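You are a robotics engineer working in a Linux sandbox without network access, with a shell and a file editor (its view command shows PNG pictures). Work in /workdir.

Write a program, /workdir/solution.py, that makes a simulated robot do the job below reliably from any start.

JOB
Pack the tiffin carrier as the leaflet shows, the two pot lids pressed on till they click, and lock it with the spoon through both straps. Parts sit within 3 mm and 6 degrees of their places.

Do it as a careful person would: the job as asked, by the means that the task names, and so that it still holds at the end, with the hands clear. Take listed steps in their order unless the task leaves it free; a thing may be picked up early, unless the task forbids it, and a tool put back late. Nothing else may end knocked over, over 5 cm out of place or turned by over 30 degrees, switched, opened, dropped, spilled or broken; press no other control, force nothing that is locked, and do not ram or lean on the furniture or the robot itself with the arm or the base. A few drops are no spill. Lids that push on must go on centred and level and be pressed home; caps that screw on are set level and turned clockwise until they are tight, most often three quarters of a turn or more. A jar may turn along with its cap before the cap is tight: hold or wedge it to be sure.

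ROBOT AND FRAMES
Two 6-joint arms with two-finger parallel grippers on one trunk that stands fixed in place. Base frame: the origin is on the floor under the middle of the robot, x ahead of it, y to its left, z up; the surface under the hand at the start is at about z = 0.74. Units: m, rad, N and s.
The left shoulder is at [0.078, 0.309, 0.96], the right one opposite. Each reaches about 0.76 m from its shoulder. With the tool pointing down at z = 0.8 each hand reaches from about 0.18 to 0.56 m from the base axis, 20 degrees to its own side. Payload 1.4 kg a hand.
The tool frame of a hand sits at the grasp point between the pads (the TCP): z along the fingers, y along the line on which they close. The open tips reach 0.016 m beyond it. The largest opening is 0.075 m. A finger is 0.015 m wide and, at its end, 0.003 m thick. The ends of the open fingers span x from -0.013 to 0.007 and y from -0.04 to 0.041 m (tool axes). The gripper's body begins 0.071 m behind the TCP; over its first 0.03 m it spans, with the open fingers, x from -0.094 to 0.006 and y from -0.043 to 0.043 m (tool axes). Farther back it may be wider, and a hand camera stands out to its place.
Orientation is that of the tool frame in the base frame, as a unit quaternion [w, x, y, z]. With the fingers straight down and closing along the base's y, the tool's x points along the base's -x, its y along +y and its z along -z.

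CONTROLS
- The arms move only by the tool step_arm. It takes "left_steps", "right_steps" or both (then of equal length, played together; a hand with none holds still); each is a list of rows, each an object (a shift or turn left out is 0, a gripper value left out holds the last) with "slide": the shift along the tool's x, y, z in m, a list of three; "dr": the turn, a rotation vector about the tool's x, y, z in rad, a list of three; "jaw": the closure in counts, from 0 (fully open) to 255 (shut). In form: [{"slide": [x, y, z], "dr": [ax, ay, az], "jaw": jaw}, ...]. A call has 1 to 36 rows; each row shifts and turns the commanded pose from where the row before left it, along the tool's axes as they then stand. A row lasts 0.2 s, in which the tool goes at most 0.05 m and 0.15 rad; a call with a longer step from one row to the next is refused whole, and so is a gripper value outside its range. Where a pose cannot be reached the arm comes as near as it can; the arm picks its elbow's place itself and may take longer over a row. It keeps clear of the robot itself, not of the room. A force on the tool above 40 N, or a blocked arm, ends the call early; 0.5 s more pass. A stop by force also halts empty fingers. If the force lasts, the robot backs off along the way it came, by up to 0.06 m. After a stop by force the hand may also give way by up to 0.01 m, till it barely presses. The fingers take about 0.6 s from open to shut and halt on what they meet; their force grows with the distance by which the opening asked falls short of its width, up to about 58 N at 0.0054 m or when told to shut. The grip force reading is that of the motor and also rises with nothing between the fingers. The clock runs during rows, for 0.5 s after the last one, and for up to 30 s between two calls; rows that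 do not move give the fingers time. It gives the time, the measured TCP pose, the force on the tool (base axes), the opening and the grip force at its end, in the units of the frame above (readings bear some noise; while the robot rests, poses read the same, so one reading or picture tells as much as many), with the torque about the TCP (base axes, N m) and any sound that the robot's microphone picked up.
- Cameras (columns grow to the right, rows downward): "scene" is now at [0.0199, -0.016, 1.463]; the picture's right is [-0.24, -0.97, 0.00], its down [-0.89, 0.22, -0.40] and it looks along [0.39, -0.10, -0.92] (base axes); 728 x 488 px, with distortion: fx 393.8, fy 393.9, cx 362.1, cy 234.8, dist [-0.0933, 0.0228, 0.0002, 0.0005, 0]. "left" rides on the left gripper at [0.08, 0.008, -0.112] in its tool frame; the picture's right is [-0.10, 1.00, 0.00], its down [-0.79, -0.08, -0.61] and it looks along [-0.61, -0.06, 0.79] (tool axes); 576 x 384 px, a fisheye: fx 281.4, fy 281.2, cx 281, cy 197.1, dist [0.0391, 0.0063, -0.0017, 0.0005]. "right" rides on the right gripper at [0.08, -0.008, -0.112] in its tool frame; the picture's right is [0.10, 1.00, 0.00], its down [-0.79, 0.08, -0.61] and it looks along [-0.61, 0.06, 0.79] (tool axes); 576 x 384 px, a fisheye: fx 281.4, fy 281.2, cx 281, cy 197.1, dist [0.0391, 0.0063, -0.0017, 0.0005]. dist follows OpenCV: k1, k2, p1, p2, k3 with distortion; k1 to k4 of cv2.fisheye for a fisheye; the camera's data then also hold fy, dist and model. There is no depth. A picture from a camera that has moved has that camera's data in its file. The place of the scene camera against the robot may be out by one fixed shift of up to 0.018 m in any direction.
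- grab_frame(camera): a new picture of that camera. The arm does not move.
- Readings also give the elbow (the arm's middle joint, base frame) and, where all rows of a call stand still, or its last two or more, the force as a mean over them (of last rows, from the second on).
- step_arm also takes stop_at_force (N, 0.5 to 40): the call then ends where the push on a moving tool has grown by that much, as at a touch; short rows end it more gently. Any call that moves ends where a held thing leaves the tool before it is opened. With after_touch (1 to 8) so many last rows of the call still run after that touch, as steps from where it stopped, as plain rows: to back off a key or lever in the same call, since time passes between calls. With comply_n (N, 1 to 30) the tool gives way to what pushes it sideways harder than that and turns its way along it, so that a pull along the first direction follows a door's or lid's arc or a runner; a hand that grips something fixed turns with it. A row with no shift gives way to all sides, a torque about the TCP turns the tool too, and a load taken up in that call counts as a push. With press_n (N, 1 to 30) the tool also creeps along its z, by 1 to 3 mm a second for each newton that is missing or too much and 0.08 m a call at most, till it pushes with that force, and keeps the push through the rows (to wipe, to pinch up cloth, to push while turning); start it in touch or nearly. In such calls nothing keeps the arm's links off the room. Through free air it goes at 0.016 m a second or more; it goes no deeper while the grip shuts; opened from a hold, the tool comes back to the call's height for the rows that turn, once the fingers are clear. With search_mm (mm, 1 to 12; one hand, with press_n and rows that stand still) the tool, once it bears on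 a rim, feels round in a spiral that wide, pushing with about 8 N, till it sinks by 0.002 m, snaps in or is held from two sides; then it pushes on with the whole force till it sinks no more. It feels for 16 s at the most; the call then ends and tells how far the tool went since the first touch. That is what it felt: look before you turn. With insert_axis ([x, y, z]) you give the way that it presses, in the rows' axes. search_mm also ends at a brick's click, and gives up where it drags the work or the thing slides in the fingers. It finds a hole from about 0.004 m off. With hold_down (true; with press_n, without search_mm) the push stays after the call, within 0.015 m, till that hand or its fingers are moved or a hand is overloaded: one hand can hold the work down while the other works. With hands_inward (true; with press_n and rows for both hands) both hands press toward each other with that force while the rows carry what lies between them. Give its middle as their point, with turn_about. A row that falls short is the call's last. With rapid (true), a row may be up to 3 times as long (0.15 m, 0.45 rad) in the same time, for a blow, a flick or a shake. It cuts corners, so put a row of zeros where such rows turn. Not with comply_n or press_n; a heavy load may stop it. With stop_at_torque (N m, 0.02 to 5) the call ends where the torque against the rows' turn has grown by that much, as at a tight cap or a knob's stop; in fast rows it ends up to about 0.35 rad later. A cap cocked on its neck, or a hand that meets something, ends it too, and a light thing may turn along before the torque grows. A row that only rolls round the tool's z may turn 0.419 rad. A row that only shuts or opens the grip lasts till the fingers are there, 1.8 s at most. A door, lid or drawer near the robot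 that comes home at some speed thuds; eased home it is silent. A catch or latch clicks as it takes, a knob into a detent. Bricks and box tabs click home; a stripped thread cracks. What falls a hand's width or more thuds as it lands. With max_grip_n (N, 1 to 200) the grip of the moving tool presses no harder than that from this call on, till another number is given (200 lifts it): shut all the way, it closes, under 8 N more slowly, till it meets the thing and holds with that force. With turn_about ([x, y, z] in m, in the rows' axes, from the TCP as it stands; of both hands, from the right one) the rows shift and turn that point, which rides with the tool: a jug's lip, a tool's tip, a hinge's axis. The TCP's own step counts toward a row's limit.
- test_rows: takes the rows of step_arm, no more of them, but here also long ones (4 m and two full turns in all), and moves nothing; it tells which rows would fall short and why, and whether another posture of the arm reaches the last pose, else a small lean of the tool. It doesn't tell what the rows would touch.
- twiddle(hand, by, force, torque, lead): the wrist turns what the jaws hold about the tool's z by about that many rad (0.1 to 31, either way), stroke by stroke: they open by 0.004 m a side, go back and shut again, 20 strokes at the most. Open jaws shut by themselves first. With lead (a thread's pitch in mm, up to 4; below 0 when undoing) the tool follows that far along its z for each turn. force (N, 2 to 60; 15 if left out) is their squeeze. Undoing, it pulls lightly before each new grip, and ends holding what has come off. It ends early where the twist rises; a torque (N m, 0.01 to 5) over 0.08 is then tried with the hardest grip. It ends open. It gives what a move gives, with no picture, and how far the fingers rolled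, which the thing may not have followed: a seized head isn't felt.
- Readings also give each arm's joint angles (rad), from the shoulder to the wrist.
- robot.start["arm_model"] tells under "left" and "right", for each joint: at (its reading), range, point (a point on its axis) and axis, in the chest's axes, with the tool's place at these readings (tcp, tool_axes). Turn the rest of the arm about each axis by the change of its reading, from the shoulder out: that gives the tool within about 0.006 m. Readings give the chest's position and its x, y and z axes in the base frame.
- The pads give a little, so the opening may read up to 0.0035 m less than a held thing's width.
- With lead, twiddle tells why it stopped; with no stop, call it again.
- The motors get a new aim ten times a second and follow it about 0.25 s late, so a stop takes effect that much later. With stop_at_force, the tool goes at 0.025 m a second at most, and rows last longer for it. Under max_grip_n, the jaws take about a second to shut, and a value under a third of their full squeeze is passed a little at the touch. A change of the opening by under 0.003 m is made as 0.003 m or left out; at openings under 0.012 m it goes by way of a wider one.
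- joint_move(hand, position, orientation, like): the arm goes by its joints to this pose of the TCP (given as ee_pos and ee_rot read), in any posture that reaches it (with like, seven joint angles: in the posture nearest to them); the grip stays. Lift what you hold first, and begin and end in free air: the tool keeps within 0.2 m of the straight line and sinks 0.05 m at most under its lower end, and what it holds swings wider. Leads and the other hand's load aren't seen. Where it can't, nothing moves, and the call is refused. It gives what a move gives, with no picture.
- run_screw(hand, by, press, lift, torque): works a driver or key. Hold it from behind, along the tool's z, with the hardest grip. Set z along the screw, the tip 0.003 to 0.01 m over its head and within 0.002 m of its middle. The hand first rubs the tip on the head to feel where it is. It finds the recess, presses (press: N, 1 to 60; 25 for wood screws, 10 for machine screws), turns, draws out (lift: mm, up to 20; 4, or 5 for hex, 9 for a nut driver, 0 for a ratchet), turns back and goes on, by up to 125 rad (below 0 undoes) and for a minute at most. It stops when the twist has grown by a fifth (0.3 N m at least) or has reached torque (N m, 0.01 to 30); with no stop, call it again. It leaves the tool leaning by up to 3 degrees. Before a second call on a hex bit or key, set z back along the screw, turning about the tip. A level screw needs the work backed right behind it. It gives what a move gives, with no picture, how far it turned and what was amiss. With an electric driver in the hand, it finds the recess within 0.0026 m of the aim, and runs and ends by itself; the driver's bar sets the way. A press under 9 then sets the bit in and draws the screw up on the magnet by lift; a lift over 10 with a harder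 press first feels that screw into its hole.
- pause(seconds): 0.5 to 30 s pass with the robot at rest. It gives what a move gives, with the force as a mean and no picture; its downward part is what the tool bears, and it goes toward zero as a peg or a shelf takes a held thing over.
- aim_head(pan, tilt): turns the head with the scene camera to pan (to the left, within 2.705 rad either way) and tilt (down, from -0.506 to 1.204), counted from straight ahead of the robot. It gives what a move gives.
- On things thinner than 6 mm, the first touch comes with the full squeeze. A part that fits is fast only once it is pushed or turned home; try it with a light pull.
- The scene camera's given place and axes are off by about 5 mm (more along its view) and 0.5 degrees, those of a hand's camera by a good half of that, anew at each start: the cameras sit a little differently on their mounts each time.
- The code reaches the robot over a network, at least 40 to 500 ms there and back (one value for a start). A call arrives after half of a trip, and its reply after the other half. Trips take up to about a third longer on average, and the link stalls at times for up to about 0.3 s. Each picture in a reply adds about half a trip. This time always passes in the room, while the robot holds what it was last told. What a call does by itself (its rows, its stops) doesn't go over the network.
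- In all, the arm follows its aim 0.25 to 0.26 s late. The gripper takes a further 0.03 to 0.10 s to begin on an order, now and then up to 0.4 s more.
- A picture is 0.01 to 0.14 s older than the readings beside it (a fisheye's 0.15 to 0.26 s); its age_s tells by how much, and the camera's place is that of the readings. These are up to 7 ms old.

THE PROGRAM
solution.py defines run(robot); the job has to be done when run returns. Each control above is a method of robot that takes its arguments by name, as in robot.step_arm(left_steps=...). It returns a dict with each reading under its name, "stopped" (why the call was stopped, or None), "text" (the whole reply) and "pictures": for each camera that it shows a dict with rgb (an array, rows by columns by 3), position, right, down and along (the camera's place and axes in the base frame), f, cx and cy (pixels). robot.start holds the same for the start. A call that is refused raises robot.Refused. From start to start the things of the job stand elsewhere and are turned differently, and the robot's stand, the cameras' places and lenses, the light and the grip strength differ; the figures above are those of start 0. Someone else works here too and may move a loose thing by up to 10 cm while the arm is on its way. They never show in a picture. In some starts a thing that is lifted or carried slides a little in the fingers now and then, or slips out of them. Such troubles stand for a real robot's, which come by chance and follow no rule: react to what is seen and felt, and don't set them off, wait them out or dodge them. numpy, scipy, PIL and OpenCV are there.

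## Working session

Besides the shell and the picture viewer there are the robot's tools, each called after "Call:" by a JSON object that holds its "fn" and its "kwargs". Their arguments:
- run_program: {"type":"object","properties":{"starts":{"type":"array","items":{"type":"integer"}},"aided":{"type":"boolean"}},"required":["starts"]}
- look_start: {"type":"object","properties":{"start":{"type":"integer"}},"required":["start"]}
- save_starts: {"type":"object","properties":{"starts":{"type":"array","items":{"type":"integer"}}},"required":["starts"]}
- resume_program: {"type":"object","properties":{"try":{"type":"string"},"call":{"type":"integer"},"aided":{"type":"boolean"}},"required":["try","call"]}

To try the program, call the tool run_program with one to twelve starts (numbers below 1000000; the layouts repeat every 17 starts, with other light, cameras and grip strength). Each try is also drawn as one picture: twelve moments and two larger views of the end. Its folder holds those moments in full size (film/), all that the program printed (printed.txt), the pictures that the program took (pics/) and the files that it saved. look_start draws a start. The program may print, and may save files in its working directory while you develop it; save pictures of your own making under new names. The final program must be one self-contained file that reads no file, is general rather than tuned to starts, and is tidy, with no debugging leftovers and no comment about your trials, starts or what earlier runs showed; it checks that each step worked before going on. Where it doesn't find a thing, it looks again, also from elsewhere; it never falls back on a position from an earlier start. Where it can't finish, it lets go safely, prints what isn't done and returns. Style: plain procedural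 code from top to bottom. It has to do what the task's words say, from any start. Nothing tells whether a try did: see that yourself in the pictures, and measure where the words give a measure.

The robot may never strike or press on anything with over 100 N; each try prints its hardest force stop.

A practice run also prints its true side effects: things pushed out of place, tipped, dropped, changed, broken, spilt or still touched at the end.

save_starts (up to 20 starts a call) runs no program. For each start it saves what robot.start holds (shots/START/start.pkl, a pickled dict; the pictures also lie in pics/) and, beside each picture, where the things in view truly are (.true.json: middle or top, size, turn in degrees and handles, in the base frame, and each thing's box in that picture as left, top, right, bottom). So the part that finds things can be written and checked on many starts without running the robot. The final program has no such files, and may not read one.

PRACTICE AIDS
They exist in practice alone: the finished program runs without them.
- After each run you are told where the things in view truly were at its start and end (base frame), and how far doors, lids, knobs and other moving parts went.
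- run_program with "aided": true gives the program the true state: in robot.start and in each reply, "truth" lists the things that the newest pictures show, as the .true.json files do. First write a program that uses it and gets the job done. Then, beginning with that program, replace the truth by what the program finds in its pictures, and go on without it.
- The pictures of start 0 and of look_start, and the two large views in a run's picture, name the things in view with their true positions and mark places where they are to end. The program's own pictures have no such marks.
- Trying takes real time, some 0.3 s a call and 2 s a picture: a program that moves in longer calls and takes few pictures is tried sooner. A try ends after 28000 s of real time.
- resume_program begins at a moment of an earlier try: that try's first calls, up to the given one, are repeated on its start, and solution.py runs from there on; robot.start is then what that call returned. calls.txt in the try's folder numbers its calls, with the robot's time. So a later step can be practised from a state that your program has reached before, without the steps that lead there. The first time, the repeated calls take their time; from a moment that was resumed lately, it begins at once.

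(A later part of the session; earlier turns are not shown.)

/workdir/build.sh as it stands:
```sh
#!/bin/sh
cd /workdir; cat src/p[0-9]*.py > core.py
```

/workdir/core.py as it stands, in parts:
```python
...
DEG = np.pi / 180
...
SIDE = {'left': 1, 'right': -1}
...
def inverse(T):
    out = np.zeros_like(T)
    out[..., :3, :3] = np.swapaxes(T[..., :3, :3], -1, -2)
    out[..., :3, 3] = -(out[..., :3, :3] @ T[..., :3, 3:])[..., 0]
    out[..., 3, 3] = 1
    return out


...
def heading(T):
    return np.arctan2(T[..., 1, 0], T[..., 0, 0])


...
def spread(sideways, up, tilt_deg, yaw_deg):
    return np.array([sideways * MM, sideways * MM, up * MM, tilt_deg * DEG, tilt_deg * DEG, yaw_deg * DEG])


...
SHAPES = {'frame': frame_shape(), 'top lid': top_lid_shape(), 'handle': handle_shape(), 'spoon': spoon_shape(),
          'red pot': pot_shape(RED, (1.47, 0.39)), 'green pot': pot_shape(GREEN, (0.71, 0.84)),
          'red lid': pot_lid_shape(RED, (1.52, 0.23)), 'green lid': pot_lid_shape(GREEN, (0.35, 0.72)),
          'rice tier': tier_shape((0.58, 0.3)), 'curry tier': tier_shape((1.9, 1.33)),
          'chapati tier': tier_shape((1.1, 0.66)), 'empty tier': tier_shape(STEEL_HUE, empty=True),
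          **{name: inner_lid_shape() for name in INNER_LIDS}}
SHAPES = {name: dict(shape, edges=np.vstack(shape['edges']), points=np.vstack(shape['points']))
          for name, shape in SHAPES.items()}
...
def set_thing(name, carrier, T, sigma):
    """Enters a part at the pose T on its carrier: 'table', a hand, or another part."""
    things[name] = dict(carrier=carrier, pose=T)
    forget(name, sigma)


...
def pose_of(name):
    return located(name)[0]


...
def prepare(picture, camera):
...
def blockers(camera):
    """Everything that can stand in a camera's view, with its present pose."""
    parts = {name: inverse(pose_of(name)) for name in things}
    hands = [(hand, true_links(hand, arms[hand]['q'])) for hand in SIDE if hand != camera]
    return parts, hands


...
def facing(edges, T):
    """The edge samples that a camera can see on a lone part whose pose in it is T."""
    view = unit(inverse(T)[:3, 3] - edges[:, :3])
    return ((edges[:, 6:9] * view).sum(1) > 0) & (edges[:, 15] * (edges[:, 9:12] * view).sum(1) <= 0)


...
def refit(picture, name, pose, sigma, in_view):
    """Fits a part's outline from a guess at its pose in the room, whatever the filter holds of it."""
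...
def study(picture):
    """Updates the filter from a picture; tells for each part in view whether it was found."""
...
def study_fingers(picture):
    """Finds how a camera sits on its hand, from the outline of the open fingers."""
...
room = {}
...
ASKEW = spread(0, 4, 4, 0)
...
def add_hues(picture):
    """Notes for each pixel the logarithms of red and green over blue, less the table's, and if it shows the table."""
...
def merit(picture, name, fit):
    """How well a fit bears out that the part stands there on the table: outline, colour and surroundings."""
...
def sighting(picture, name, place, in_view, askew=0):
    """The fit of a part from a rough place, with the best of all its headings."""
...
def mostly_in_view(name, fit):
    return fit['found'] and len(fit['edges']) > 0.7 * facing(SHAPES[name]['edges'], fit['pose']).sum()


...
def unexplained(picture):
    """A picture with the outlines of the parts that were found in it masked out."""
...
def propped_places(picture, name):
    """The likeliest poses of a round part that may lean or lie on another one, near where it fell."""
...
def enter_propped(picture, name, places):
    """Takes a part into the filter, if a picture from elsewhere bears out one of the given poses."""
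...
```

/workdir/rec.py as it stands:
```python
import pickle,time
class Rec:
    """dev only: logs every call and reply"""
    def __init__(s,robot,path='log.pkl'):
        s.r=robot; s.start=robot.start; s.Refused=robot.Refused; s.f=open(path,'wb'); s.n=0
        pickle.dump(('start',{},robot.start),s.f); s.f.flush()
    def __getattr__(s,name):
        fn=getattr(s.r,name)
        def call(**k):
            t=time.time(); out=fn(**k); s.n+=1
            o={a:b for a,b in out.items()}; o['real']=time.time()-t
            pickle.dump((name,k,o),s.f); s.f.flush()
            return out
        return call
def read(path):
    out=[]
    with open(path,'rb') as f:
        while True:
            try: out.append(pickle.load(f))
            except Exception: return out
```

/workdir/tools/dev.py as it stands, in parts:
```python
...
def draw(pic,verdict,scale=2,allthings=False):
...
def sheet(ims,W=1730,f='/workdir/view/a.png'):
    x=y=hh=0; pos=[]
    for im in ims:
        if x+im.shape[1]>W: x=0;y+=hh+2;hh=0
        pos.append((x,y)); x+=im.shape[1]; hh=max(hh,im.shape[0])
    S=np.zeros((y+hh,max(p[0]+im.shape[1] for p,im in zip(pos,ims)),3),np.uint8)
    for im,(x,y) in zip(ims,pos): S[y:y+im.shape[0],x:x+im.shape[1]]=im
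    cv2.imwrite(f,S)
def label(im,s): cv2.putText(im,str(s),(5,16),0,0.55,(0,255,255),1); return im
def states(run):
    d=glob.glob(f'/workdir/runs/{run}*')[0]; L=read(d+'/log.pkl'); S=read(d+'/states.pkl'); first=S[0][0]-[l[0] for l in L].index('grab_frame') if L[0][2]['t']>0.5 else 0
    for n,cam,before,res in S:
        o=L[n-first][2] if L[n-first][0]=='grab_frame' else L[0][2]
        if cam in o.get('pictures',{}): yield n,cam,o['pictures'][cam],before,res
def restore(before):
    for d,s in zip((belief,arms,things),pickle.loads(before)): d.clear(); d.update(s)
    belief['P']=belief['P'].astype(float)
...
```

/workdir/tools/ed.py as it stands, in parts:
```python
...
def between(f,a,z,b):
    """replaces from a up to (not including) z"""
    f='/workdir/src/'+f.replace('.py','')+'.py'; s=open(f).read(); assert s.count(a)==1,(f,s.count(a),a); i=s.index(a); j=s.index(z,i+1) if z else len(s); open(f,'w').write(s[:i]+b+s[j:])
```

```bash
cd /workdir; sed -n 1430,1720p core.py; ls runs/033_start135 runs/033_start135/pics | head -80; cat tools/dev.py
```

```text
    return prepare(robot.grab_frame(camera=camera)['pictures'][camera], camera)


def look(robot, *cameras):
    """Studies a new picture from each camera; tells for each part in view how well it was found."""
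    for name, thing in things.items():
        if thing['carrier'] in SIDE:
            doubt(name, SHAPES[name].get('creep', spread(0.5, 0.5, 0.5, 0.5)), relative(thing['carrier'], name) @ PINCH)
    fits = [entry for camera in cameras for entry in study(picture_of(robot, camera)).items()]
    return {name: dict(fit, share=np.mean([other['share'] for part, other in fits if part == name]))
            for name, fit in sorted(fits, key=lambda entry: entry[1]['good'])}


# ---------------------------------------------------------------- finding the parts

PLAN_X, PLAN_Y = np.arange(0.14, 0.8, 0.002), np.arange(-0.78, 0.62, 0.002)
ASKEW = spread(0, 4, 4, 0)
KINDS = [TIERS, INNER_LIDS] + [(name,) for name in SHAPES if name not in TIERS + INNER_LIDS]


def plan_view(xs, ys, z):
    return np.stack(np.meshgrid(xs, ys, [z], indexing='ij'), -1)[:, :, 0]


def pixels(picture, points):
    """Where points of the room lie in a picture, and which of them it shows."""
    X = apply(inverse(camera_located(picture)[0]), points)
    uv = project(picture, X).reshape(-1, points.shape[-2], 2)
    return uv, (sample(picture['clear'], uv) > 0) & (X[..., 2] > 0)


def add_hues(picture):
    """Notes for each pixel the logarithms of red and green over blue, less the table's, and if it shows the table."""
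    logs = np.log(picture['image'] + 2)
    logs[..., :2] -= logs[..., 2:]
    uv, shown = pixels(picture, block_points(range(200, 600, 10), range(-500, 500, 10), (1000 * TABLE,)))
    tones = sample(logs, uv)[shown]
    logs -= np.median(tones[tones[:, 0] <= np.median(tones[:, 0])], 0)
    picture['hues'] = logs[..., :2].copy()
    picture['table'] = (np.abs(logs - (0.02, 0.01, -0.2)) < (0.15, 0.09, 0.65)).all(-1).astype(np.uint8)


def merit(picture, name, fit):
    """How well a fit bears out that the part stands there on the table: outline, colour and surroundings."""
    if not fit['found']:
        return 0
    shape, T = SHAPES[name], camera_located(picture)[0] @ fit['pose']
    uv, shown = pixels(picture, apply(T, shape['patch']))
    shown &= sample(picture['image'], uv).max(-1) < 245
    hue = np.array(shape.get('hue', STEEL_HUE))
    off = np.median(sample(picture['hues'], uv)[shown], 0) - hue if shown.mean() > 0.5 else 0.2 * hue
    uv, shown = pixels(picture, apply(T, ring_points(shape['radius'] + 14, (-shape.get('raised', 0),))))
    bare = sample(picture['table'], uv)[shown].sum() / (shown.sum() + 1)
    tinge = min(0.3, (off @ unit(hue[::-1] * (1, -1)) / 0.3) ** 2) if shape.get('pure') else 0
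    return fit['found'] / (len(fit['edges']) + 4) - 1.5 * (off @ off) / (hue @ hue) - tinge - 1.5 * max(0, 0.45 - bare)


def rough_places(picture, name, count):
    """Where on the table the level outline of a part best fits a picture that is laid flat."""
    shape = SHAPES[name]
    edges = shape['edges'][(shape['edges'][:, 16] > 0) & (shape['edges'][:, 8] == 1)]
    edges = edges[edges[:, 2] == np.median(edges[:, 2])]
    ground = shape.get('raised', 0) * MM + TABLE
    uv, shown = pixels(picture, plan_view(PLAN_X, PLAN_Y, ground + edges[0, 2]))
    flat = cv2.GaussianBlur(sample(picture['image'], uv) @ edges[0, 12:15].astype(np.float32), (0, 0), 0.8)
    slope = np.stack(np.gradient(flat), -1)
    slope *= shown[..., None]
    slope /= np.linalg.norm(slope, axis=-1, keepdims=True) + 4
    half = int(shape['radius']) // 2 + 2
    slope = cv2.copyMakeBorder(slope, half, half, half, half, cv2.BORDER_CONSTANT)
    yaws = np.arange(0, shape['period'], 3 * DEG) if shape['girth'] < shape['radius'] / 2 else [0]
    best, best_yaw = np.full(flat.shape, -np.inf), np.zeros(flat.shape)
    for yaw in yaws:
        turned, stencil = moved(edges, turn('z', yaw)), np.zeros((2 * half + 1, 2 * half + 1, 2), np.float32)
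        np.add.at(stencil, tuple((turned[:, :2] / 0.002 + half).round().astype(int).T), -turned[:, 9:11])
        score = cv2.matchTemplate(slope, stencil, cv2.TM_CCORR) / len(edges)
        best, best_yaw = np.maximum(best, score), np.where(score > best, yaw, best_yaw)
    places = []
    while len(places) < count and best.max() > 0.15:
        i, j = np.unravel_index(np.argmax(best), best.shape)
        places.append(shift(PLAN_X[i], PLAN_Y[j], ground) @ turn('z', best_yaw[i, j]))
        best[max(0, i - 10):i + 11, max(0, j - 10):j + 11] = 0
    return places


def sighting(picture, name, place, in_view, askew=0):
    """The fit of a part from a rough place, with the best of all its headings."""
    shape, sigma = SHAPES[name], standing(name, 3, 2) + askew
    sigma[2] += 0.3 * np.sqrt(np.diag(belief['P'])[AT['scene']][2]) * (picture['camera'] == 'scene')
    fit = refit(picture, name, place, sigma, in_view)
    if 'period' in shape and fit['found']:
        headings = fit['place'] @ turn('z', np.arange(0, 2 * np.pi, DEG))
        fit = best_refit(picture, name, likeliest(picture, headings, shape['edges'], 3), sigma, in_view)
    return fit


def mostly_in_view(name, fit):
    return fit['found'] and len(fit['edges']) > 0.7 * facing(SHAPES[name]['edges'], fit['pose']).sum()


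def spine(name, T):
    """Points along the middle of a part, as seen from above."""
    half = SHAPES[name]['radius'] - SHAPES[name]['girth']
    return apply(T, block_points(np.linspace(-1, 1, 9) * half, [0], [0]))[:, :2]


def overlaps(name, T, places):
    """Whether a part at the pose T would stand on one of the parts at the given places."""
    return any(cdist(spine(name, T), spine(other, place)).min() / MM
               < 0.75 * (SHAPES[name]['girth'] + SHAPES[other]['girth']) for other, place in places.items())


def search(picture, verdict, names):
    """Looks all over the table for the named parts, and enters each where it fits better than it did."""
    in_view = blockers(picture['camera'])
    in_view = ({name: back for name, back in in_view[0].items() if name not in names}, in_view[1])
    taken = {name: pose_of(name) for name in in_view[0] if things[name]['carrier'] == 'table'}
    offers = [(merit(picture, name, verdict[name]) + 0.12, name, pose_of(name), None)
              for name in names if name in verdict]
    offers += [(0, name, pose_of(name), None) for name in names if name in things and name not in verdict]
    for kind in KINDS:
        sought = [name for name in kind if name in names]
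        for place in rough_places(picture, kind[0], len(kind) + 4) if sought else ():
            if not overlaps(kind[0], place, taken):
                fit = sighting(picture, kind[0], place, in_view)
                if mostly_in_view(kind[0], fit):
                    offers += [(merit(picture, name, fit), name, fit['place'], fit) for name in sought]
    for worth, name, place, fit in sorted(offers, key=lambda offer: -offer[0]):
        if name in taken or (fit and worth < SHAPES[name].get('sure', 0.55)) or overlaps(name, place, taken):
            continue
        taken[name] = place
        if fit:
            enter(picture, name, place)
    for name in set(names) - set(taken):
        things.pop(name, None)


def enter(picture, name, place):
    """Takes a part into the filter at the place where a picture shows it."""
    T = upright(inverse(pose_of('table')) @ place)
    T[2, 3] = SHAPES[name].get('raised', 0) * MM
    set_thing(name, 'table', T, standing(name, 15, 4 if 'period' in SHAPES[name] else 0.01))
    fit = match(picture, SHAPES[name]['edges'], located(name), blockers(picture['camera']))
    if convincing(fit):
        absorb(fit)


def unexplained(picture):
    """A picture with the outlines of the parts that were found in it masked out."""
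    clear = picture['clear'].copy()
    for fit in picture['verdict'].values():
        for u, v in project(picture, apply(fit['pose'], fit['edges'][:, :3])) if fit['good'] else ():
            cv2.circle(clear, (round(u), round(v)), 2, 0, -1)
    return dict(picture, clear=clear)


def propped_places(picture, name):
    """The likeliest poses of a round part that may lean or lie on another one, near where it fell."""
    shape, picture, in_view = SHAPES[name], unexplained(picture), blockers(picture['camera'])
    rim = shape['edges'][(shape['edges'][:, 16] > 0) & (shape['edges'][:, 8] == 1)][::2]
    spots = shift(*grid(*(room['fell'][name][:, None] + np.arange(-0.13, 0.13, 0.004))), TABLE)
    attitudes = [shift(z=z * MM) for z in (0, 15, 30, 50)]
    for lean in np.arange(8, 49, 8) * DEG:
        about = turn('z', np.linspace(0, 2 * np.pi, int(45 * np.sin(lean)), endpoint=False))
        attitudes += list(shift(z=shape['girth'] * MM * np.sin(lean)) @ about @ turn('y', lean) @ inverse(about))
    fits = [refit(picture, name, likeliest(picture, spots @ attitude, rim, 1)[0], ASKEW + spread(3, 0, 0, 0), in_view)
            for attitude in attitudes]
    return [fit['place'] for fit in sorted(fits, key=lambda fit: -fit['found'])[:12] if fit['found']]


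def enter_propped(picture, name, places):
    """Takes a part into the filter, if a picture from elsewhere bears out one of the given poses."""
    rest, in_view = unexplained(picture), blockers(picture['camera'])
    fits = [sighting(rest, name, place, in_view, ASKEW) for place in places]
    offers = [(merit(picture, name, fit), fit['place']) for fit in fits if mostly_in_view(name, fit)]
    worth, place = max(offers, key=lambda offer: offer[0], default=(0, None))
    if worth > SHAPES[name].get('sure', 0.55):
        set_thing(name, 'table', inverse(pose_of('table')) @ place, ASKEW + spread(4, 0, 0, 3))
        study(picture)


# ---------------------------------------------------------------- whatever else stands on the table

MAP_X, MAP_Y, MAP_Z = np.arange(0.21, 0.95, 0.01), np.arange(-0.9, 0.8, 0.01), TABLE + np.arange(0, 0.3, 0.01)


def carve(picture, solid):
    """Clears the cells of the room through which a picture shows the table or a known part."""
    eye, sight = camera_located(picture)[0], 0.7 if picture['camera'] in SIDE else 1.5
    free = cv2.morphologyEx(picture['table'], cv2.MORPH_CLOSE, np.ones((2, 2))) * np.float32(sight)
    for name in things:
        top = apply(pose_of(name), np.vstack([SHAPES[name]['points'], SHAPES[name]['edges'][:, :3]]))
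        X = apply(inverse(eye), np.vstack([top, top * (1, 1, 0) + TABLE * UP]))
        if X[:, 2].min() > 0.03:
            hull, far = cv2.convexHull(project(picture, X).round().astype(np.int32)), np.linalg.norm(X, axis=1).max()
            patch = cv2.fillConvexPoly(np.zeros_like(free), hull, min(sight, far + 0.03))
            free = np.maximum(free, cv2.dilate(patch, np.ones((9, 9))))
    free = cv2.erode(free * picture['clear'], cv2.getStructuringElement(cv2.MORPH_ELLIPSE, (9, 9)))
    for level, z in zip(solid, MAP_Z):
        cells = plan_view(MAP_X, MAP_Y, z)
        uv, shown = pixels(picture, cells)
        level &= ~(shown & (np.linalg.norm(cells - eye[:3, 3], axis=-1) < sample(free, uv)))


def map_room(solid):
    """Keeps the surface of what is left standing on the table, and the wall at the table's right end."""
    room['wall'] = MAP_Y[np.argmax((~solid[0]).sum(0) > 8)]
    solid[:3] = np.maximum.accumulate(solid[2::-1])[::-1]
    solid = np.minimum.accumulate(solid)
    k, i, j = np.nonzero(solid & ~binary_erosion(solid, border_value=1) & (MAP_Y > room['wall'] + 0.03))
    kept = (k < 5) | ((k + i + j) % 2 == 0)
    rest = apply(pose_of('spoon'), block_points(np.linspace(-58, 48, 12), (-11, 11), (0,)))
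    room['clutter'] = balls(np.vstack([np.c_[MAP_X[i], MAP_Y[j], MAP_Z[k]][kept], rest]), 0.004)


# ---------------------------------------------------------------- looking around

VIEWS = [(hand, x, y * SIDE[hand], yaw * SIDE[hand]) for hand in ('right', 'left')
         for x, y, yaw in ((0.28, 0.44, -0.25), (0.3, 0.33, 0.35), (0.42, 0.22, 0), (0.3, 0.1, -0.7))]


def inspect(robot, camera, thorough=False):
    """Takes a picture and searches it for the parts that are missing or no longer where they were."""
    picture = picture_of(robot, camera)
    if camera in SIDE:
        study_fingers(picture)
    verdict = study(picture)
    add_hues(picture)
    doubted = [name for name, fit in verdict.items()
               if things[name]['carrier'] == 'table' and (thorough or not fit['good'])]
    search(picture, verdict, missing() + [name for name in doubted if name != 'frame' or not packed('rice tier')])
    return dict(picture, verdict=verdict)


def packed(name):
    return name in things and things[name].get('packed', False)


def carrier_seen(verdict):
    return any(fit['good'] for name, fit in verdict.items() if name == 'frame' or packed(name))


def missing():
    return [name for name in SHAPES if name not in things]


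def view_from(robot, view, thorough=False):
    hand, x, y, yaw = view
    park(robot, OTHER[hand])
    go(robot, hand, readings_for(hand, shift(x, y, 1.05) @ pointing(yaw, 0.08)), 0.075)
    return inspect(robot, hand, thorough)


def find_missing(robot):
    """Looks from the head and then from one viewpoint after another, till every part has been seen.

    The second round also allows for a fallen part that does not stand flat.
    """
    for aside in (0, 0.05):
        if not missing():
            return
        for hand in SIDE:
            park(robot, hand)
        head = inspect(robot, 'scene')
        guesses = {name: propped_places(head, name) for name in missing() if aside and name in room['fell']}
        for hand, x, y, yaw in VIEWS:
            if missing():
                picture = view_from(robot, (hand, x + aside, y, yaw - 6 * aside * SIDE[hand]))
                for name in guesses.keys() & missing():
                    enter_propped(picture, name, guesses[name])
    if missing():
        raise Trouble('not found: ' + ', '.join(missing()))


def check_heading(picture):
    """Turns the loaded carrier in the filter, if the lugs of its top tier show better at another heading."""
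    name = [tier for tier in TIERS if packed(tier)][-1]
    T, in_view = pose_of(name), blockers(picture['camera'])
    other = sighting(picture, name, T, in_view)
    if other['found'] > refit(picture, name, T, spread(1, 1, 0.3, 1), in_view)['found'] + 11:
        angle = wrap(heading(other['place']) - heading(T), np.pi)
        things['frame']['pose'] = things['frame']['pose'] @ turn('z', angle)
        doubt('frame', spread(1, 0, 0, 2))
        study(picture)


def find_carrier(robot):
    """Looks for the loaded carrier farther and farther around where it stood, from the head and from a hand."""
    for reach in (0, 10, 40):
        for hand in SIDE:
            park(robot, hand)
runs/033_start135:
calls.txt
film
film.png
log.pkl
ov
pics
printed.txt
solution.py
states.pkl
trace.txt

runs/033_start135/pics:
127_scene.json
127_scene.png
129_right.json
129_right.png
132_right.json
132_right.png
134_right.json
134_right.png
137_right.json
137_right.png
140_left.json
140_left.png
143_left.json
143_left.png
145_left.json
145_left.png
147_left.json
147_left.png
150_scene.json
150_scene.png
152_right.json
152_right.png
154_right.json
154_right.png
156_right.json
156_right.png
158_right.json
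158_right.png
162_left.json
162_left.png
164_left.json
164_left.png
166_left.json
166_left.png
168_left.json
168_left.png
171_scene.json
171_scene.png
173_right.json
173_right.png
175_right.json
175_right.png
178_right.json
178_right.png
180_right.json
180_right.png
184_left.json
184_left.png
187_left.json
187_left.png
189_left.json
189_left.png
191_left.json
191_left.png
import sys,json,pickle,time,glob
sys.path.insert(0,'/workdir')
import numpy as np, cv2
import core as C
from core import *
from rec import read
np.set_printoptions(precision=2,suppress=True,linewidth=170)
NAMES={'tiffin frame':'frame','green chutney pot':'green pot','red pickle pot':'red pot','carrying handle':'handle','locking spoon':'spoon','green pot lid':'green lid','red pot lid':'red lid'}
def truth_list(items):
    out={};n=0
    for t in items:
        name=NAMES.get(t['name'],t['name'])
        if name=='inner lid': n+=1; name=f'inner lid {n}'
        if name in SHAPES and 'centre' in t:
            out[name]=shift(t['centre'][0],t['centre'][1],t['foot_top_z'][0]-TABLE)@turn('z',t['yaw']*DEG)
    return out
def layout(start):
    items=[]
    for s in range(start%17,51,17):
        for f in sorted(glob.glob(f'/workdir/shots/{s}/pics/*.true.json'),reverse=True):
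            for t in json.load(open(f))['things']:
                if not any(u['name']==t['name'] and np.hypot(u['centre'][0]-t['centre'][0],u['centre'][1]-t['centre'][1])<0.02 for u in items): items.append(t)
    return items
def set_arms(o):
    for h in SIDE:
        q=np.delete(o[h+'_joint angles'],2)
        T=shift(*o[h+'_ee_pos']); w,x,y,z=o[h+'_ee_rot']; T[:3,:3]=Rotation.from_quat([x,y,z,w]).as_matrix()
        if h in arms and 'q' in arms[h] and belief: loosen_play(h,q-arms[h]['q'])
        arms.setdefault(h,dict(load=np.zeros(3),load_at=np.zeros(3)))
        arms[h].update(q=q,width=o[h+'_gripper_width'])
def hits(pic,f):
    uv,normal,_,_=in_picture(pic,f['edges'],f['pose']); o,c=edge_offsets(pic,f['edges'],uv,normal,1.5); return c*(np.abs(o)<0.9)
def draw(pic,verdict,scale=2,allthings=False):
    im=cv2.resize((255*(pic['rgb'][:,:,::-1]/255.)**0.7).astype(np.uint8),None,fx=scale,fy=scale,interpolation=cv2.INTER_CUBIC)
    for name,f in verdict.items():
        uv=project(pic,apply(f['pose'],f['edges'][:,:3]))
        for p,h in zip(uv,hits(pic,f)):
            col=((0,255,0) if h>0.5 else (0,0,255)) if f.get('good',True) else ((255,255,0) if h>0.5 else (255,0,255))
            cv2.circle(im,tuple(((p+0.5)*scale*16-8).round().astype(int)),16,col,-1,cv2.LINE_AA,4)
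    if 'clear' in pic:
        m=cv2.resize(pic['clear'],None,fx=scale,fy=scale,interpolation=cv2.INTER_NEAREST); cs,_=cv2.findContours(m,cv2.RETR_LIST,cv2.CHAIN_APPROX_SIMPLE); cv2.drawContours(im,cs,-1,(0,160,255),1)
    return im if pic['camera']=='scene' else im[::-1,::-1].copy()
def sheet(ims,W=1730,f='/workdir/view/a.png'):
    x=y=hh=0; pos=[]
    for im in ims:
        if x+im.shape[1]>W: x=0;y+=hh+2;hh=0
        pos.append((x,y)); x+=im.shape[1]; hh=max(hh,im.shape[0])
    S=np.zeros((y+hh,max(p[0]+im.shape[1] for p,im in zip(pos,ims)),3),np.uint8)
    for im,(x,y) in zip(ims,pos): S[y:y+im.shape[0],x:x+im.shape[1]]=im
    cv2.imwrite(f,S)
def label(im,s): cv2.putText(im,str(s),(5,16),0,0.55,(0,255,255),1); return im
def states(run):
    d=glob.glob(f'/workdir/runs/{run}*')[0]; L=read(d+'/log.pkl'); S=read(d+'/states.pkl'); first=S[0][0]-[l[0] for l in L].index('grab_frame') if L[0][2]['t']>0.5 else 0
    for n,cam,before,res in S:
        o=L[n-first][2] if L[n-first][0]=='grab_frame' else L[0][2]
        if cam in o.get('pictures',{}): yield n,cam,o['pictures'][cam],before,res
def restore(before):
    for d,s in zip((belief,arms,things),pickle.loads(before)): d.clear(); d.update(s)
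    belief['P']=belief['P'].astype(float)
room.update(ground=TABLE,wall=-2,clutter=np.zeros((0,4)))
def survey_pictures(run):
    L=read(glob.glob(f'/workdir/runs/{run}*')[0]+'/log.pkl')
    for n,k,o in L:
        if n!='grab_frame' or 'left_joint angles' in o: set_arms(o)
        if n=='grab_frame': yield prepare(o['pictures'][k['camera']],k['camera'])
```

```bash
cd /workdir; cut -c1-160 runs/033_start135/trace.txt | grep -v '^   m' | head -120
```

```text
   p[6] scene 
   p[8] right 
   p[10] right frae:0.90/2
   p[12] right frae:0.89/1
   p[14] right frae:0.91/4
   p[17] left frae:0.89/0
   p[19] left frae:0.93/0
   p[21] left frae:0.91/1
   p[23] left frae:0.95/1
   p[25] scene frae:0.92/0
   p[27] right frae:0.89/1
   p[29] right frae:0.92/0
   p[31] right frae:0.86/1
   p[33] right frae:0.95/2
   p[36] left frae:0.91/0
   p[38] left frae:0.93/0
   p[40] left frae:0.81/0
   p[42] left frae:0.95/0
   p[44] scene frae:0.94/0
PROPPED rice tier 8 s
    [238. -22. 772.] [-47. -36.  80.]
    [238. -23. 776.] [-50. -34.  80.]
    [237. -23. 774.] [-48. -34.  81.]
    [236. -22. 777.] [-48. -37.  80.]
    [234. -19. 783.] [-47. -50.  73.]
    [234. -18. 783.] [-47. -52.  71.]
    [235. -20. 778.] [-46. -45.  77.]
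    [236. -24. 776.] [-46. -35.  82.]
    [211. -62. 776.] [ 4. 49. 87.]
    [269.  48. 779.] [ -2. -63.  78.]
    [261.  36. 781.] [ 28. -63.  73.]
    [218. -58. 758.] [ 3. 40. 92.]
   p[46] right frae:0.85/1
ENTER False
   p[48] right frae:0.90/1
ENTER False
   p[50] right frae:1.00/1
ENTER False
   p[52] right frae!:0.15/1
ENTER False
   p[56] left frae!:0.22/0
ENTER False
   p[58] left frae!:0.14/0 spon!:0.55/0
ENTER False
   p[60] left frae!:0.11/0
ENTER False
   p[62] left frae!:0.10/0
ENTER False
Stopped (not found: rice tier). Not in place: rice tier, inner lid 1, curry tier, inner lid 2, chapati tier, inner lid 3, empty tier, red pot, green pot, red li
```

```bash
cd /workdir; export OMP_NUM_THREADS=1; cat > tools/s50.py <<'E'
from dev import *
guess=None; ims=[]
for n,cam,raw,before,res in states('033'):
    if n<44: continue
    restore(before)
    pic=prepare(raw,cam)
    if cam in SIDE: study_fingers(pic)
    v=study(pic); add_hues(pic); pic['verdict']=v
    if cam=='scene':
        room['fell']={'rice tier':np.array([0.28,-0.01])}
        guess=propped_places(pic,'rice tier'); 
        f=refit(pic,'rice tier',guess[0],ASKEW+spread(3,0,0,0),blockers(cam)); ims.append(label(draw(pic,{'a':f},1),n)); continue
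    rest,in_view=unexplained(pic),blockers(cam)
    fits=[sighting(rest,'rice tier',p,in_view,ASKEW) for p in guess]
    print(n,cam)
    for f in fits:
        if len(f['edges']): print('   ',(f['place'][:3,3]*1e3).round(),(f['place'][:3,2]*100).round(),round(f['found']),len(f['edges']),facing(SHAPES['rice tier']['edges'],f['pose']).sum(),round(merit(pic,'rice tier',f),2))
    f=max(fits,key=lambda f:f['found'])
    ims.append(label(draw(pic,{'a':f} if len(f['edges']) else {},1),n))
sheet(ims)
E
cd tools; python s50.py
```

```text
46 right
    [238. -21. 769.] [-48. -36.  80.] 100 138 160 0.43
    [238. -21. 769.] [-48. -36.  80.] 100 138 160 0.43
    [238. -21. 769.] [-48. -36.  80.] 100 138 160 0.43
    [238. -21. 770.] [-49. -36.  80.] 88 135 161 0.34
    [234. -18. 787.] [-44. -56.  71.] 73 139 160 0.36
    [234. -17. 788.] [-44. -56.  70.] 69 137 160 0.32
    [238. -21. 769.] [-48. -36.  80.] 100 138 160 0.43
    [238. -22. 770.] [-48. -36.  80.] 102 140 160 0.43
    [215. -63. 779.] [15. 38. 91.] 32 128 161 -0.11
    [267.  48. 777.] [ -7. -62.  78.] 30 110 157 0.16
    [263.  34. 780.] [ 30. -68.  67.] 30 137 157 0.08
    [212. -58. 765.] [ 5. 26. 96.] 25 118 161 -0.05
48 rightTraceback (most recent call last):
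  File "/workdir/tools/s50.py", line 17, in <module>
    if len(f['edges']): print('   ',(f['place'][:3,3]*1e3).round(),(f['place'][:3,2]*100).round(),round(f['found']),len(f['edges']),facing(SHAPES['rice tier']['edges'],f['pose']).sum(),round(merit(pic,'rice tier',f),2))
           ~^^^^^^^^^
KeyError: 'edges'
```

View /workdir/view/a.png

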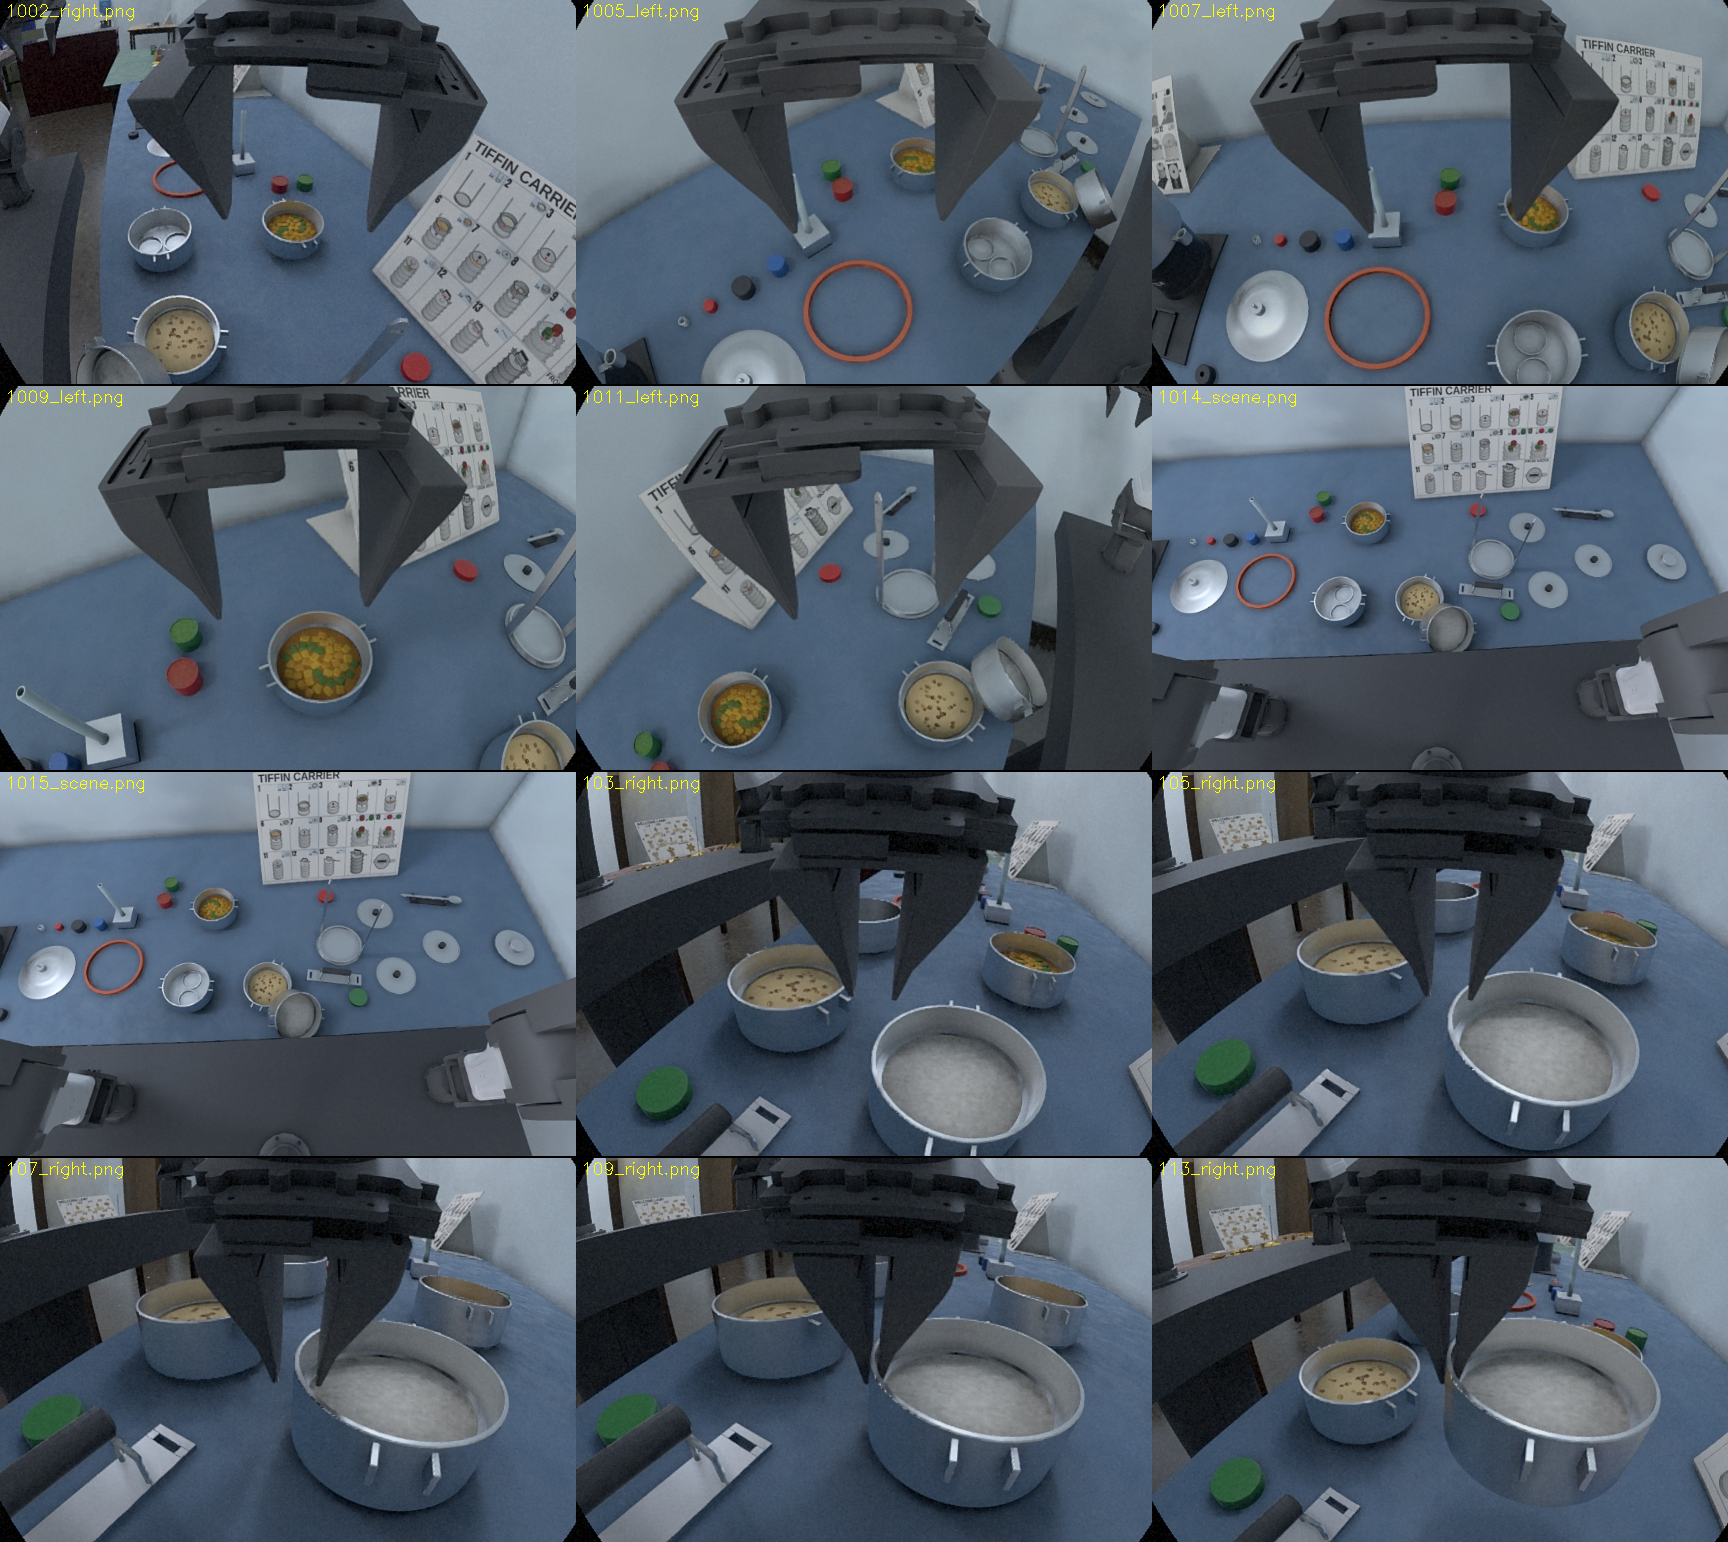

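```bash
cd /workdir; export OMP_NUM_THREADS=1; cat > tools/e50.py <<'E'
from ed import *
import glob
f=glob.glob('/workdir/src/p6_*')[0]; print(f)
E
cd tools; cat ed.py; python e50.py; grep -n "def enter_propped" ../src/*
```

```text
def sub(f,a,b):
    f='/workdir/src/'+f.replace('.py','')+'.py'; s=open(f).read(); assert s.count(a)==1,(f,s.count(a),a); open(f,'w').write(s.replace(a,b))
def between(f,a,z,b):
    """replaces from a up to (not including) z"""
    f='/workdir/src/'+f.replace('.py','')+'.py'; s=open(f).read(); assert s.count(a)==1,(f,s.count(a),a); i=s.index(a); j=s.index(z,i+1) if z else len(s); open(f,'w').write(s[:i]+b+s[j:])
/workdir/src/p6_find.py
../src/p6_find.py:158:def enter_propped(picture, name, places):
```

```bash
cd /workdir; export OMP_NUM_THREADS=1; cat > tools/e50.py <<'E'
from ed import *
between('p6_find','def enter_propped','# ------','''def enter_propped(picture, name, places):
    """Takes a part into the filter, if a picture from elsewhere bears out one of the given poses."""
    rest, in_view = unexplained(picture), blockers(picture['camera'])
    fits = [sighting(rest, name, place, in_view, ASKEW) for place in places]
    fits = [fit for fit in fits if mostly_in_view(name, fit) and fit['found'] > 0.6 * (len(fit['edges']) + 4)]
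    if fits:
        place = max(fits, key=lambda fit: fit['found'])['place']
        set_thing(name, 'table', inverse(pose_of('table')) @ place, ASKEW + spread(4, 0, 0, 3))
        study(picture)


''')
E
cd tools; python e50.py; cd ..; ./build.sh; cd tools; sed -i "s/if len(f\['edges'\]): print/if f['found']: print/; s/if len(f\['edges'\]) else/if f['found'] else/" s50.py; python s50.py | awk 'NF<3 || c++<200' | grep -v -- '-0\.[0-9]*$' | head -70
```

```text
46 right
    [238. -21. 769.] [-48. -36.  80.] 100 138 160 0.43
    [238. -21. 769.] [-48. -36.  80.] 100 138 160 0.43
    [238. -21. 769.] [-48. -36.  80.] 100 138 160 0.43
    [238. -21. 770.] [-49. -36.  80.] 88 135 161 0.34
    [234. -18. 787.] [-44. -56.  71.] 73 139 160 0.36
    [234. -17. 788.] [-44. -56.  70.] 69 137 160 0.32
    [238. -21. 769.] [-48. -36.  80.] 100 138 160 0.43
    [238. -22. 770.] [-48. -36.  80.] 102 140 160 0.43
    [267.  48. 777.] [ -7. -62.  78.] 30 110 157 0.16
    [263.  34. 780.] [ 30. -68.  67.] 30 137 157 0.08
48 right
50 right
52 right
    [237. -21. 764.] [-49. -34.  80.] 54 73 159 0.38
    [237. -21. 766.] [-49. -35.  80.] 51 71 159 0.35
    [237. -20. 765.] [-49. -35.  80.] 56 73 159 0.35
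    [237. -26. 779.] [-44. -37.  82.] 41 73 159 0.11
    [236. -26. 779.] [-43. -37.  82.] 39 72 159 0.1
    [237. -20. 765.] [-49. -35.  80.] 52 71 159 0.37
56 left
    [240. -21. 769.] [-47. -34.  81.] 48 114 162 0.02
    [239. -22. 772.] [-50. -38.  78.] 54 109 162 0.06
    [239. -21. 772.] [-50. -39.  78.] 55 111 162 0.06
    [238. -23. 771.] [-49. -38.  78.] 55 110 161 0.09
    [269.  47. 781.] [ -0. -59.  81.] 18 33 38 0.08
58 left
    [237. -22. 771.] [-48. -39.  79.] 17 17 161 0.75
    [237. -21. 773.] [-47. -38.  79.] 17 17 161 0.75
    [237. -21. 772.] [-47. -38.  79.] 17 17 161 0.75
    [237. -20. 774.] [-47. -38.  80.] 17 17 161 0.75
    [234. -18. 782.] [-45. -50.  74.] 5 21 161 0.13
    [235. -17. 782.] [-45. -52.  73.] 5 20 161 0.13
    [237. -17. 775.] [-48. -39.  79.] 18 18 161 0.76
    [237. -21. 772.] [-47. -38.  80.] 17 17 161 0.75
    [207. -55. 781.] [ 7. 63. 77.] 18 54 139 0.25
    [219. -60. 763.] [ 2. 49. 87.] 12 47 155 0.18
60 left
62 left
    [237. -22. 770.] [-47. -39.  79.] 81 141 161 0.36
    [237. -22. 771.] [-47. -39.  79.] 80 142 161 0.35
    [237. -22. 770.] [-47. -39.  79.] 82 143 160 0.36
    [237. -22. 771.] [-47. -39.  79.] 82 143 160 0.36
    [234. -18. 781.] [-52. -48.  71.] 42 127 160 0.17
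    [234. -20. 779.] [-50. -48.  71.] 38 130 161 0.13
    [238. -21. 772.] [-47. -39.  79.] 72 140 161 0.27
    [237. -22. 771.] [-47. -39.  79.] 80 141 161 0.35
    [214. -60. 769.] [ 2. 46. 89.] 22 128 150 0.04
    [218. -57. 756.] [ 3. 43. 90.] 32 120 148 0.1
```

View /workdir/view/a.png

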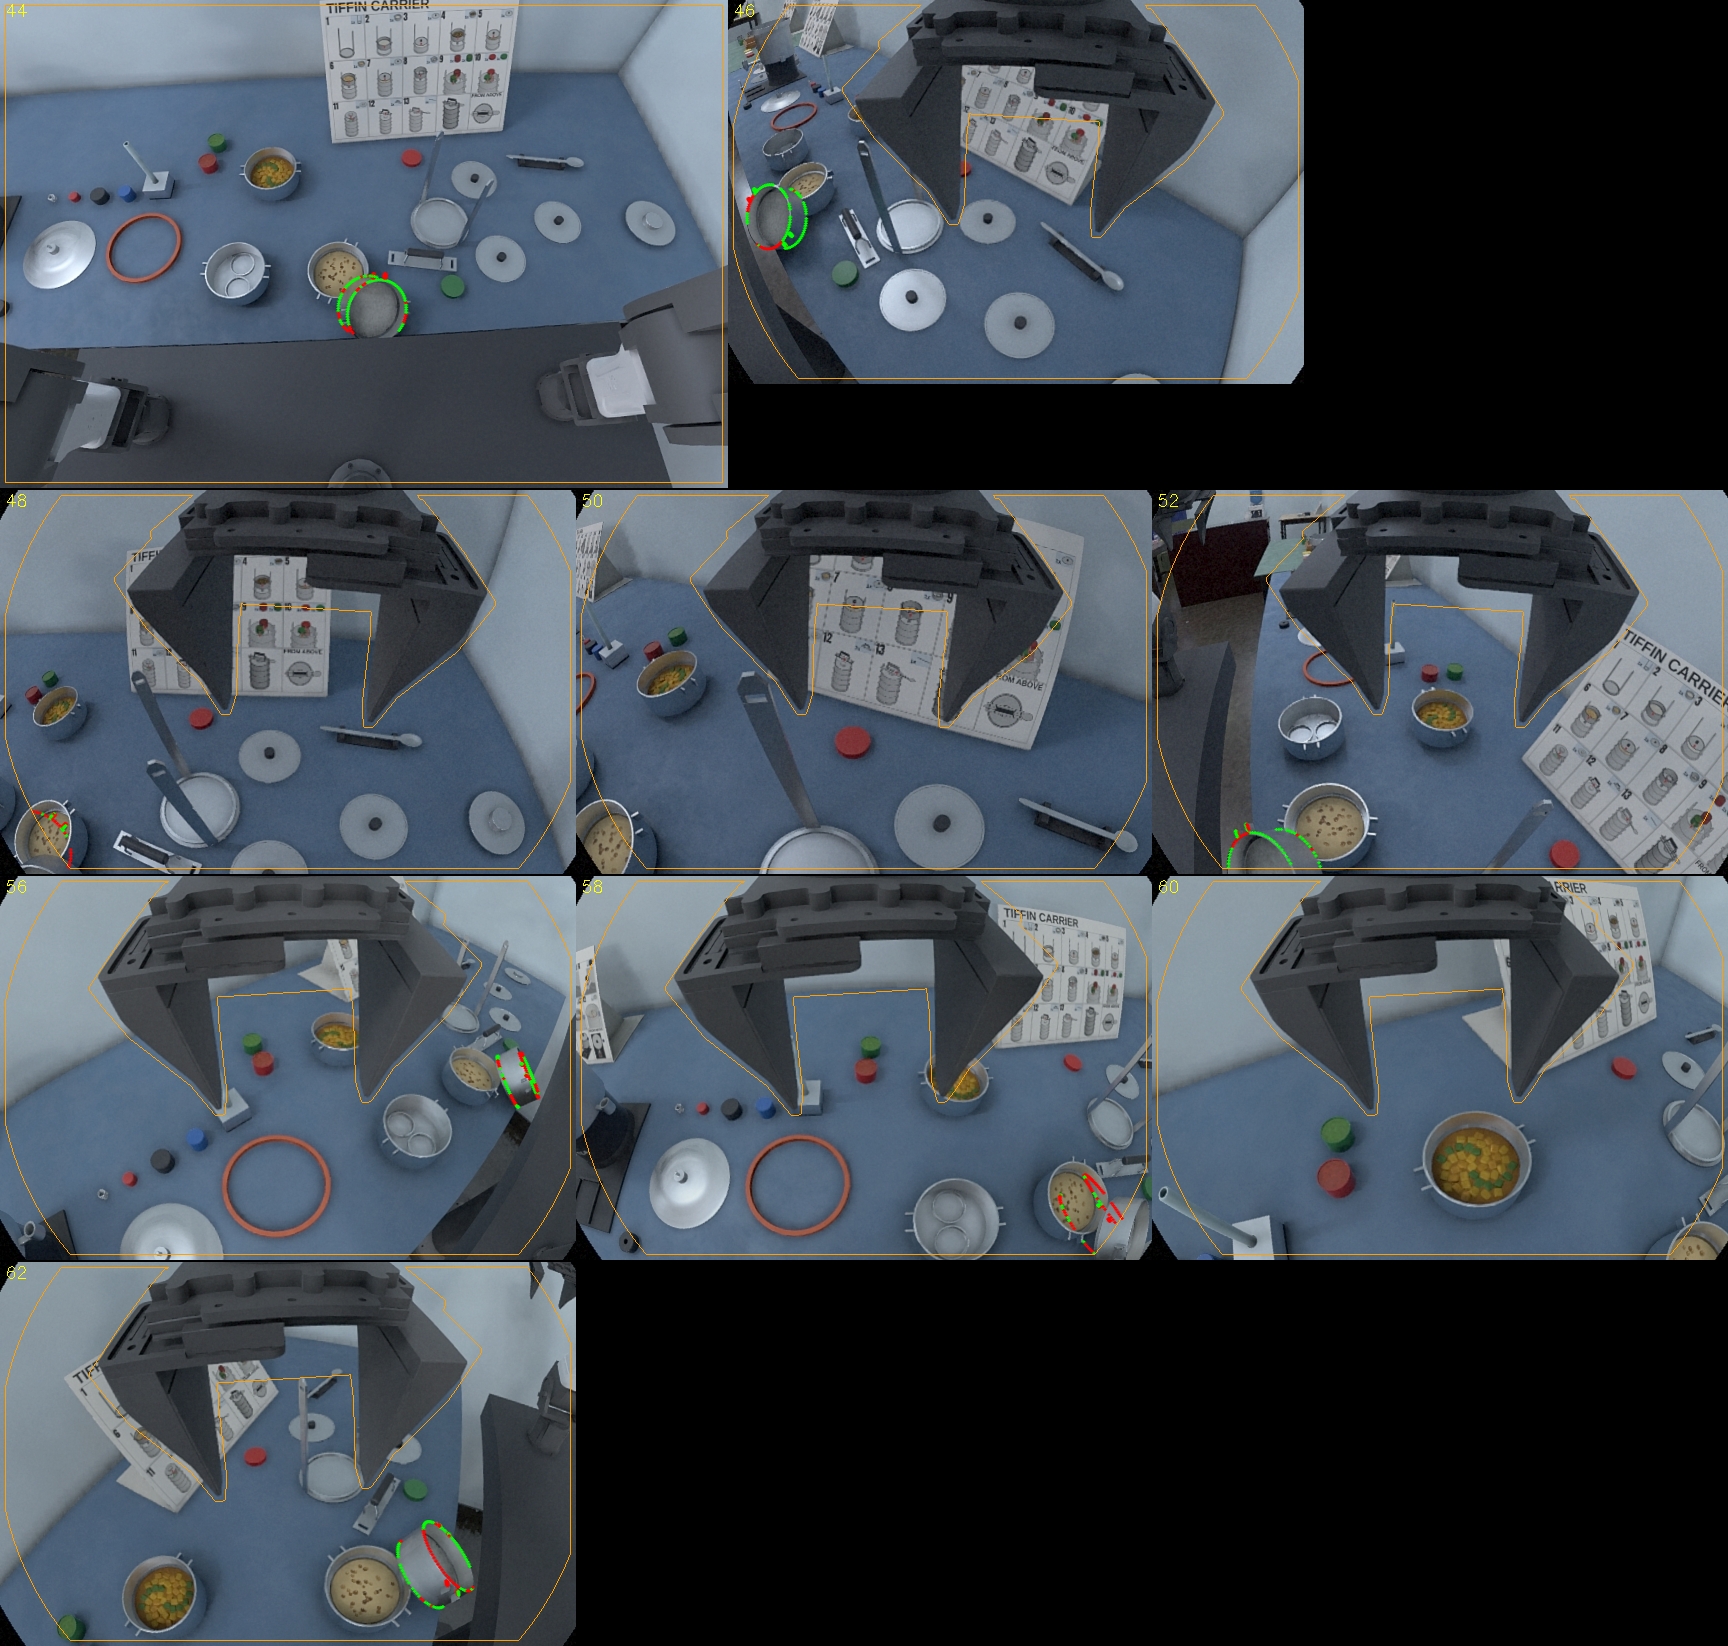

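```bash
cd /workdir; cut -c1-150 runs/033_start135/trace.txt | sed -n '/p\[46\]/,/p\[58\]/p'; ls runs/033_start135/film; cd tools; cat > s51.py <<'E'
from dev import *
import glob
fs=sorted(glob.glob('/workdir/runs/033_start135/film/*'))
ims=[label(cv2.imread(f),f[-20:]) for f in fs[-6:]]
print([i.shape for i in ims])
sheet([cv2.resize(i,None,fx=570/i.shape[1],fy=570/i.shape[1]) for i in ims])
for n,cam,raw,before,res in states('033'):
    if n<42: continue
    restore(before); T=pose_of('frame'); print(n,cam,(T[:3,3]*1e3).round(),round(heading(T)/DEG))
E
python s51.py
```

```text
   p[46] right frae:0.85/1
ENTER False
   m[47] t=406 w305 c62 r rows 10 bias [1 -2 -1 1 1 0] w 74.6 F [-0.8 0.5 0.0]
   p[48] right frae:0.90/1
ENTER False
   m[49] t=411 w309 c62 r rows 18 bias [1 -2 -1 1 1 0] w 74.6 F [-0.9 0.2 0.6]
   p[50] right frae:1.00/1
ENTER False
   m[51] t=415 w313 c63 r rows 12 bias [1 -2 -1 1 1 0] w 74.6 F [3.1 1.9 1.8]
   p[52] right frae!:0.15/1
ENTER False
   m[54] t=426 w322 c65 r rows 42 bias [1 -1 -1 1 1 0] w 74.6 F [-1.1 0.3 0.6]
   m[55] t=431 w325 c65 l rows 20 bias [-2 2 -5 5 -0 -4] w 75.0 F [-2.2 -0.3 -2.6]
   p[56] left frae!:0.22/0
ENTER False
   m[57] t=435 w329 c66 l rows 10 bias [-3 1 -4 7 -0 -5] w 75.0 F [-0.2 0.9 -0.3]
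   p[58] left frae!:0.14/0 spon!:0.55/0
00_0s.png
01_20s.png
02_64s.png
03_98s.png
04_122s.png
05_147s.png
06_195s.png
07_243s.png
08_289s.png
09_340s.png
10_411s.png
11_458s.png
[(400, 640, 3), (400, 640, 3), (400, 640, 3), (400, 640, 3), (400, 640, 3), (400, 640, 3)]
42 left [ 420. -190.  740.] 33
44 scene [ 420. -190.  740.] 33
46 right [ 420. -190.  740.] 33
48 right [ 420. -190.  740.] 33
50 right [ 420. -190.  740.] 33
52 right [ 421. -190.  740.] 33
56 left [ 421. -190.  740.] 33
58 left [ 421. -190.  740.] 33
60 left [ 421. -190.  740.] 33
62 left [ 421. -190.  740.] 33
```

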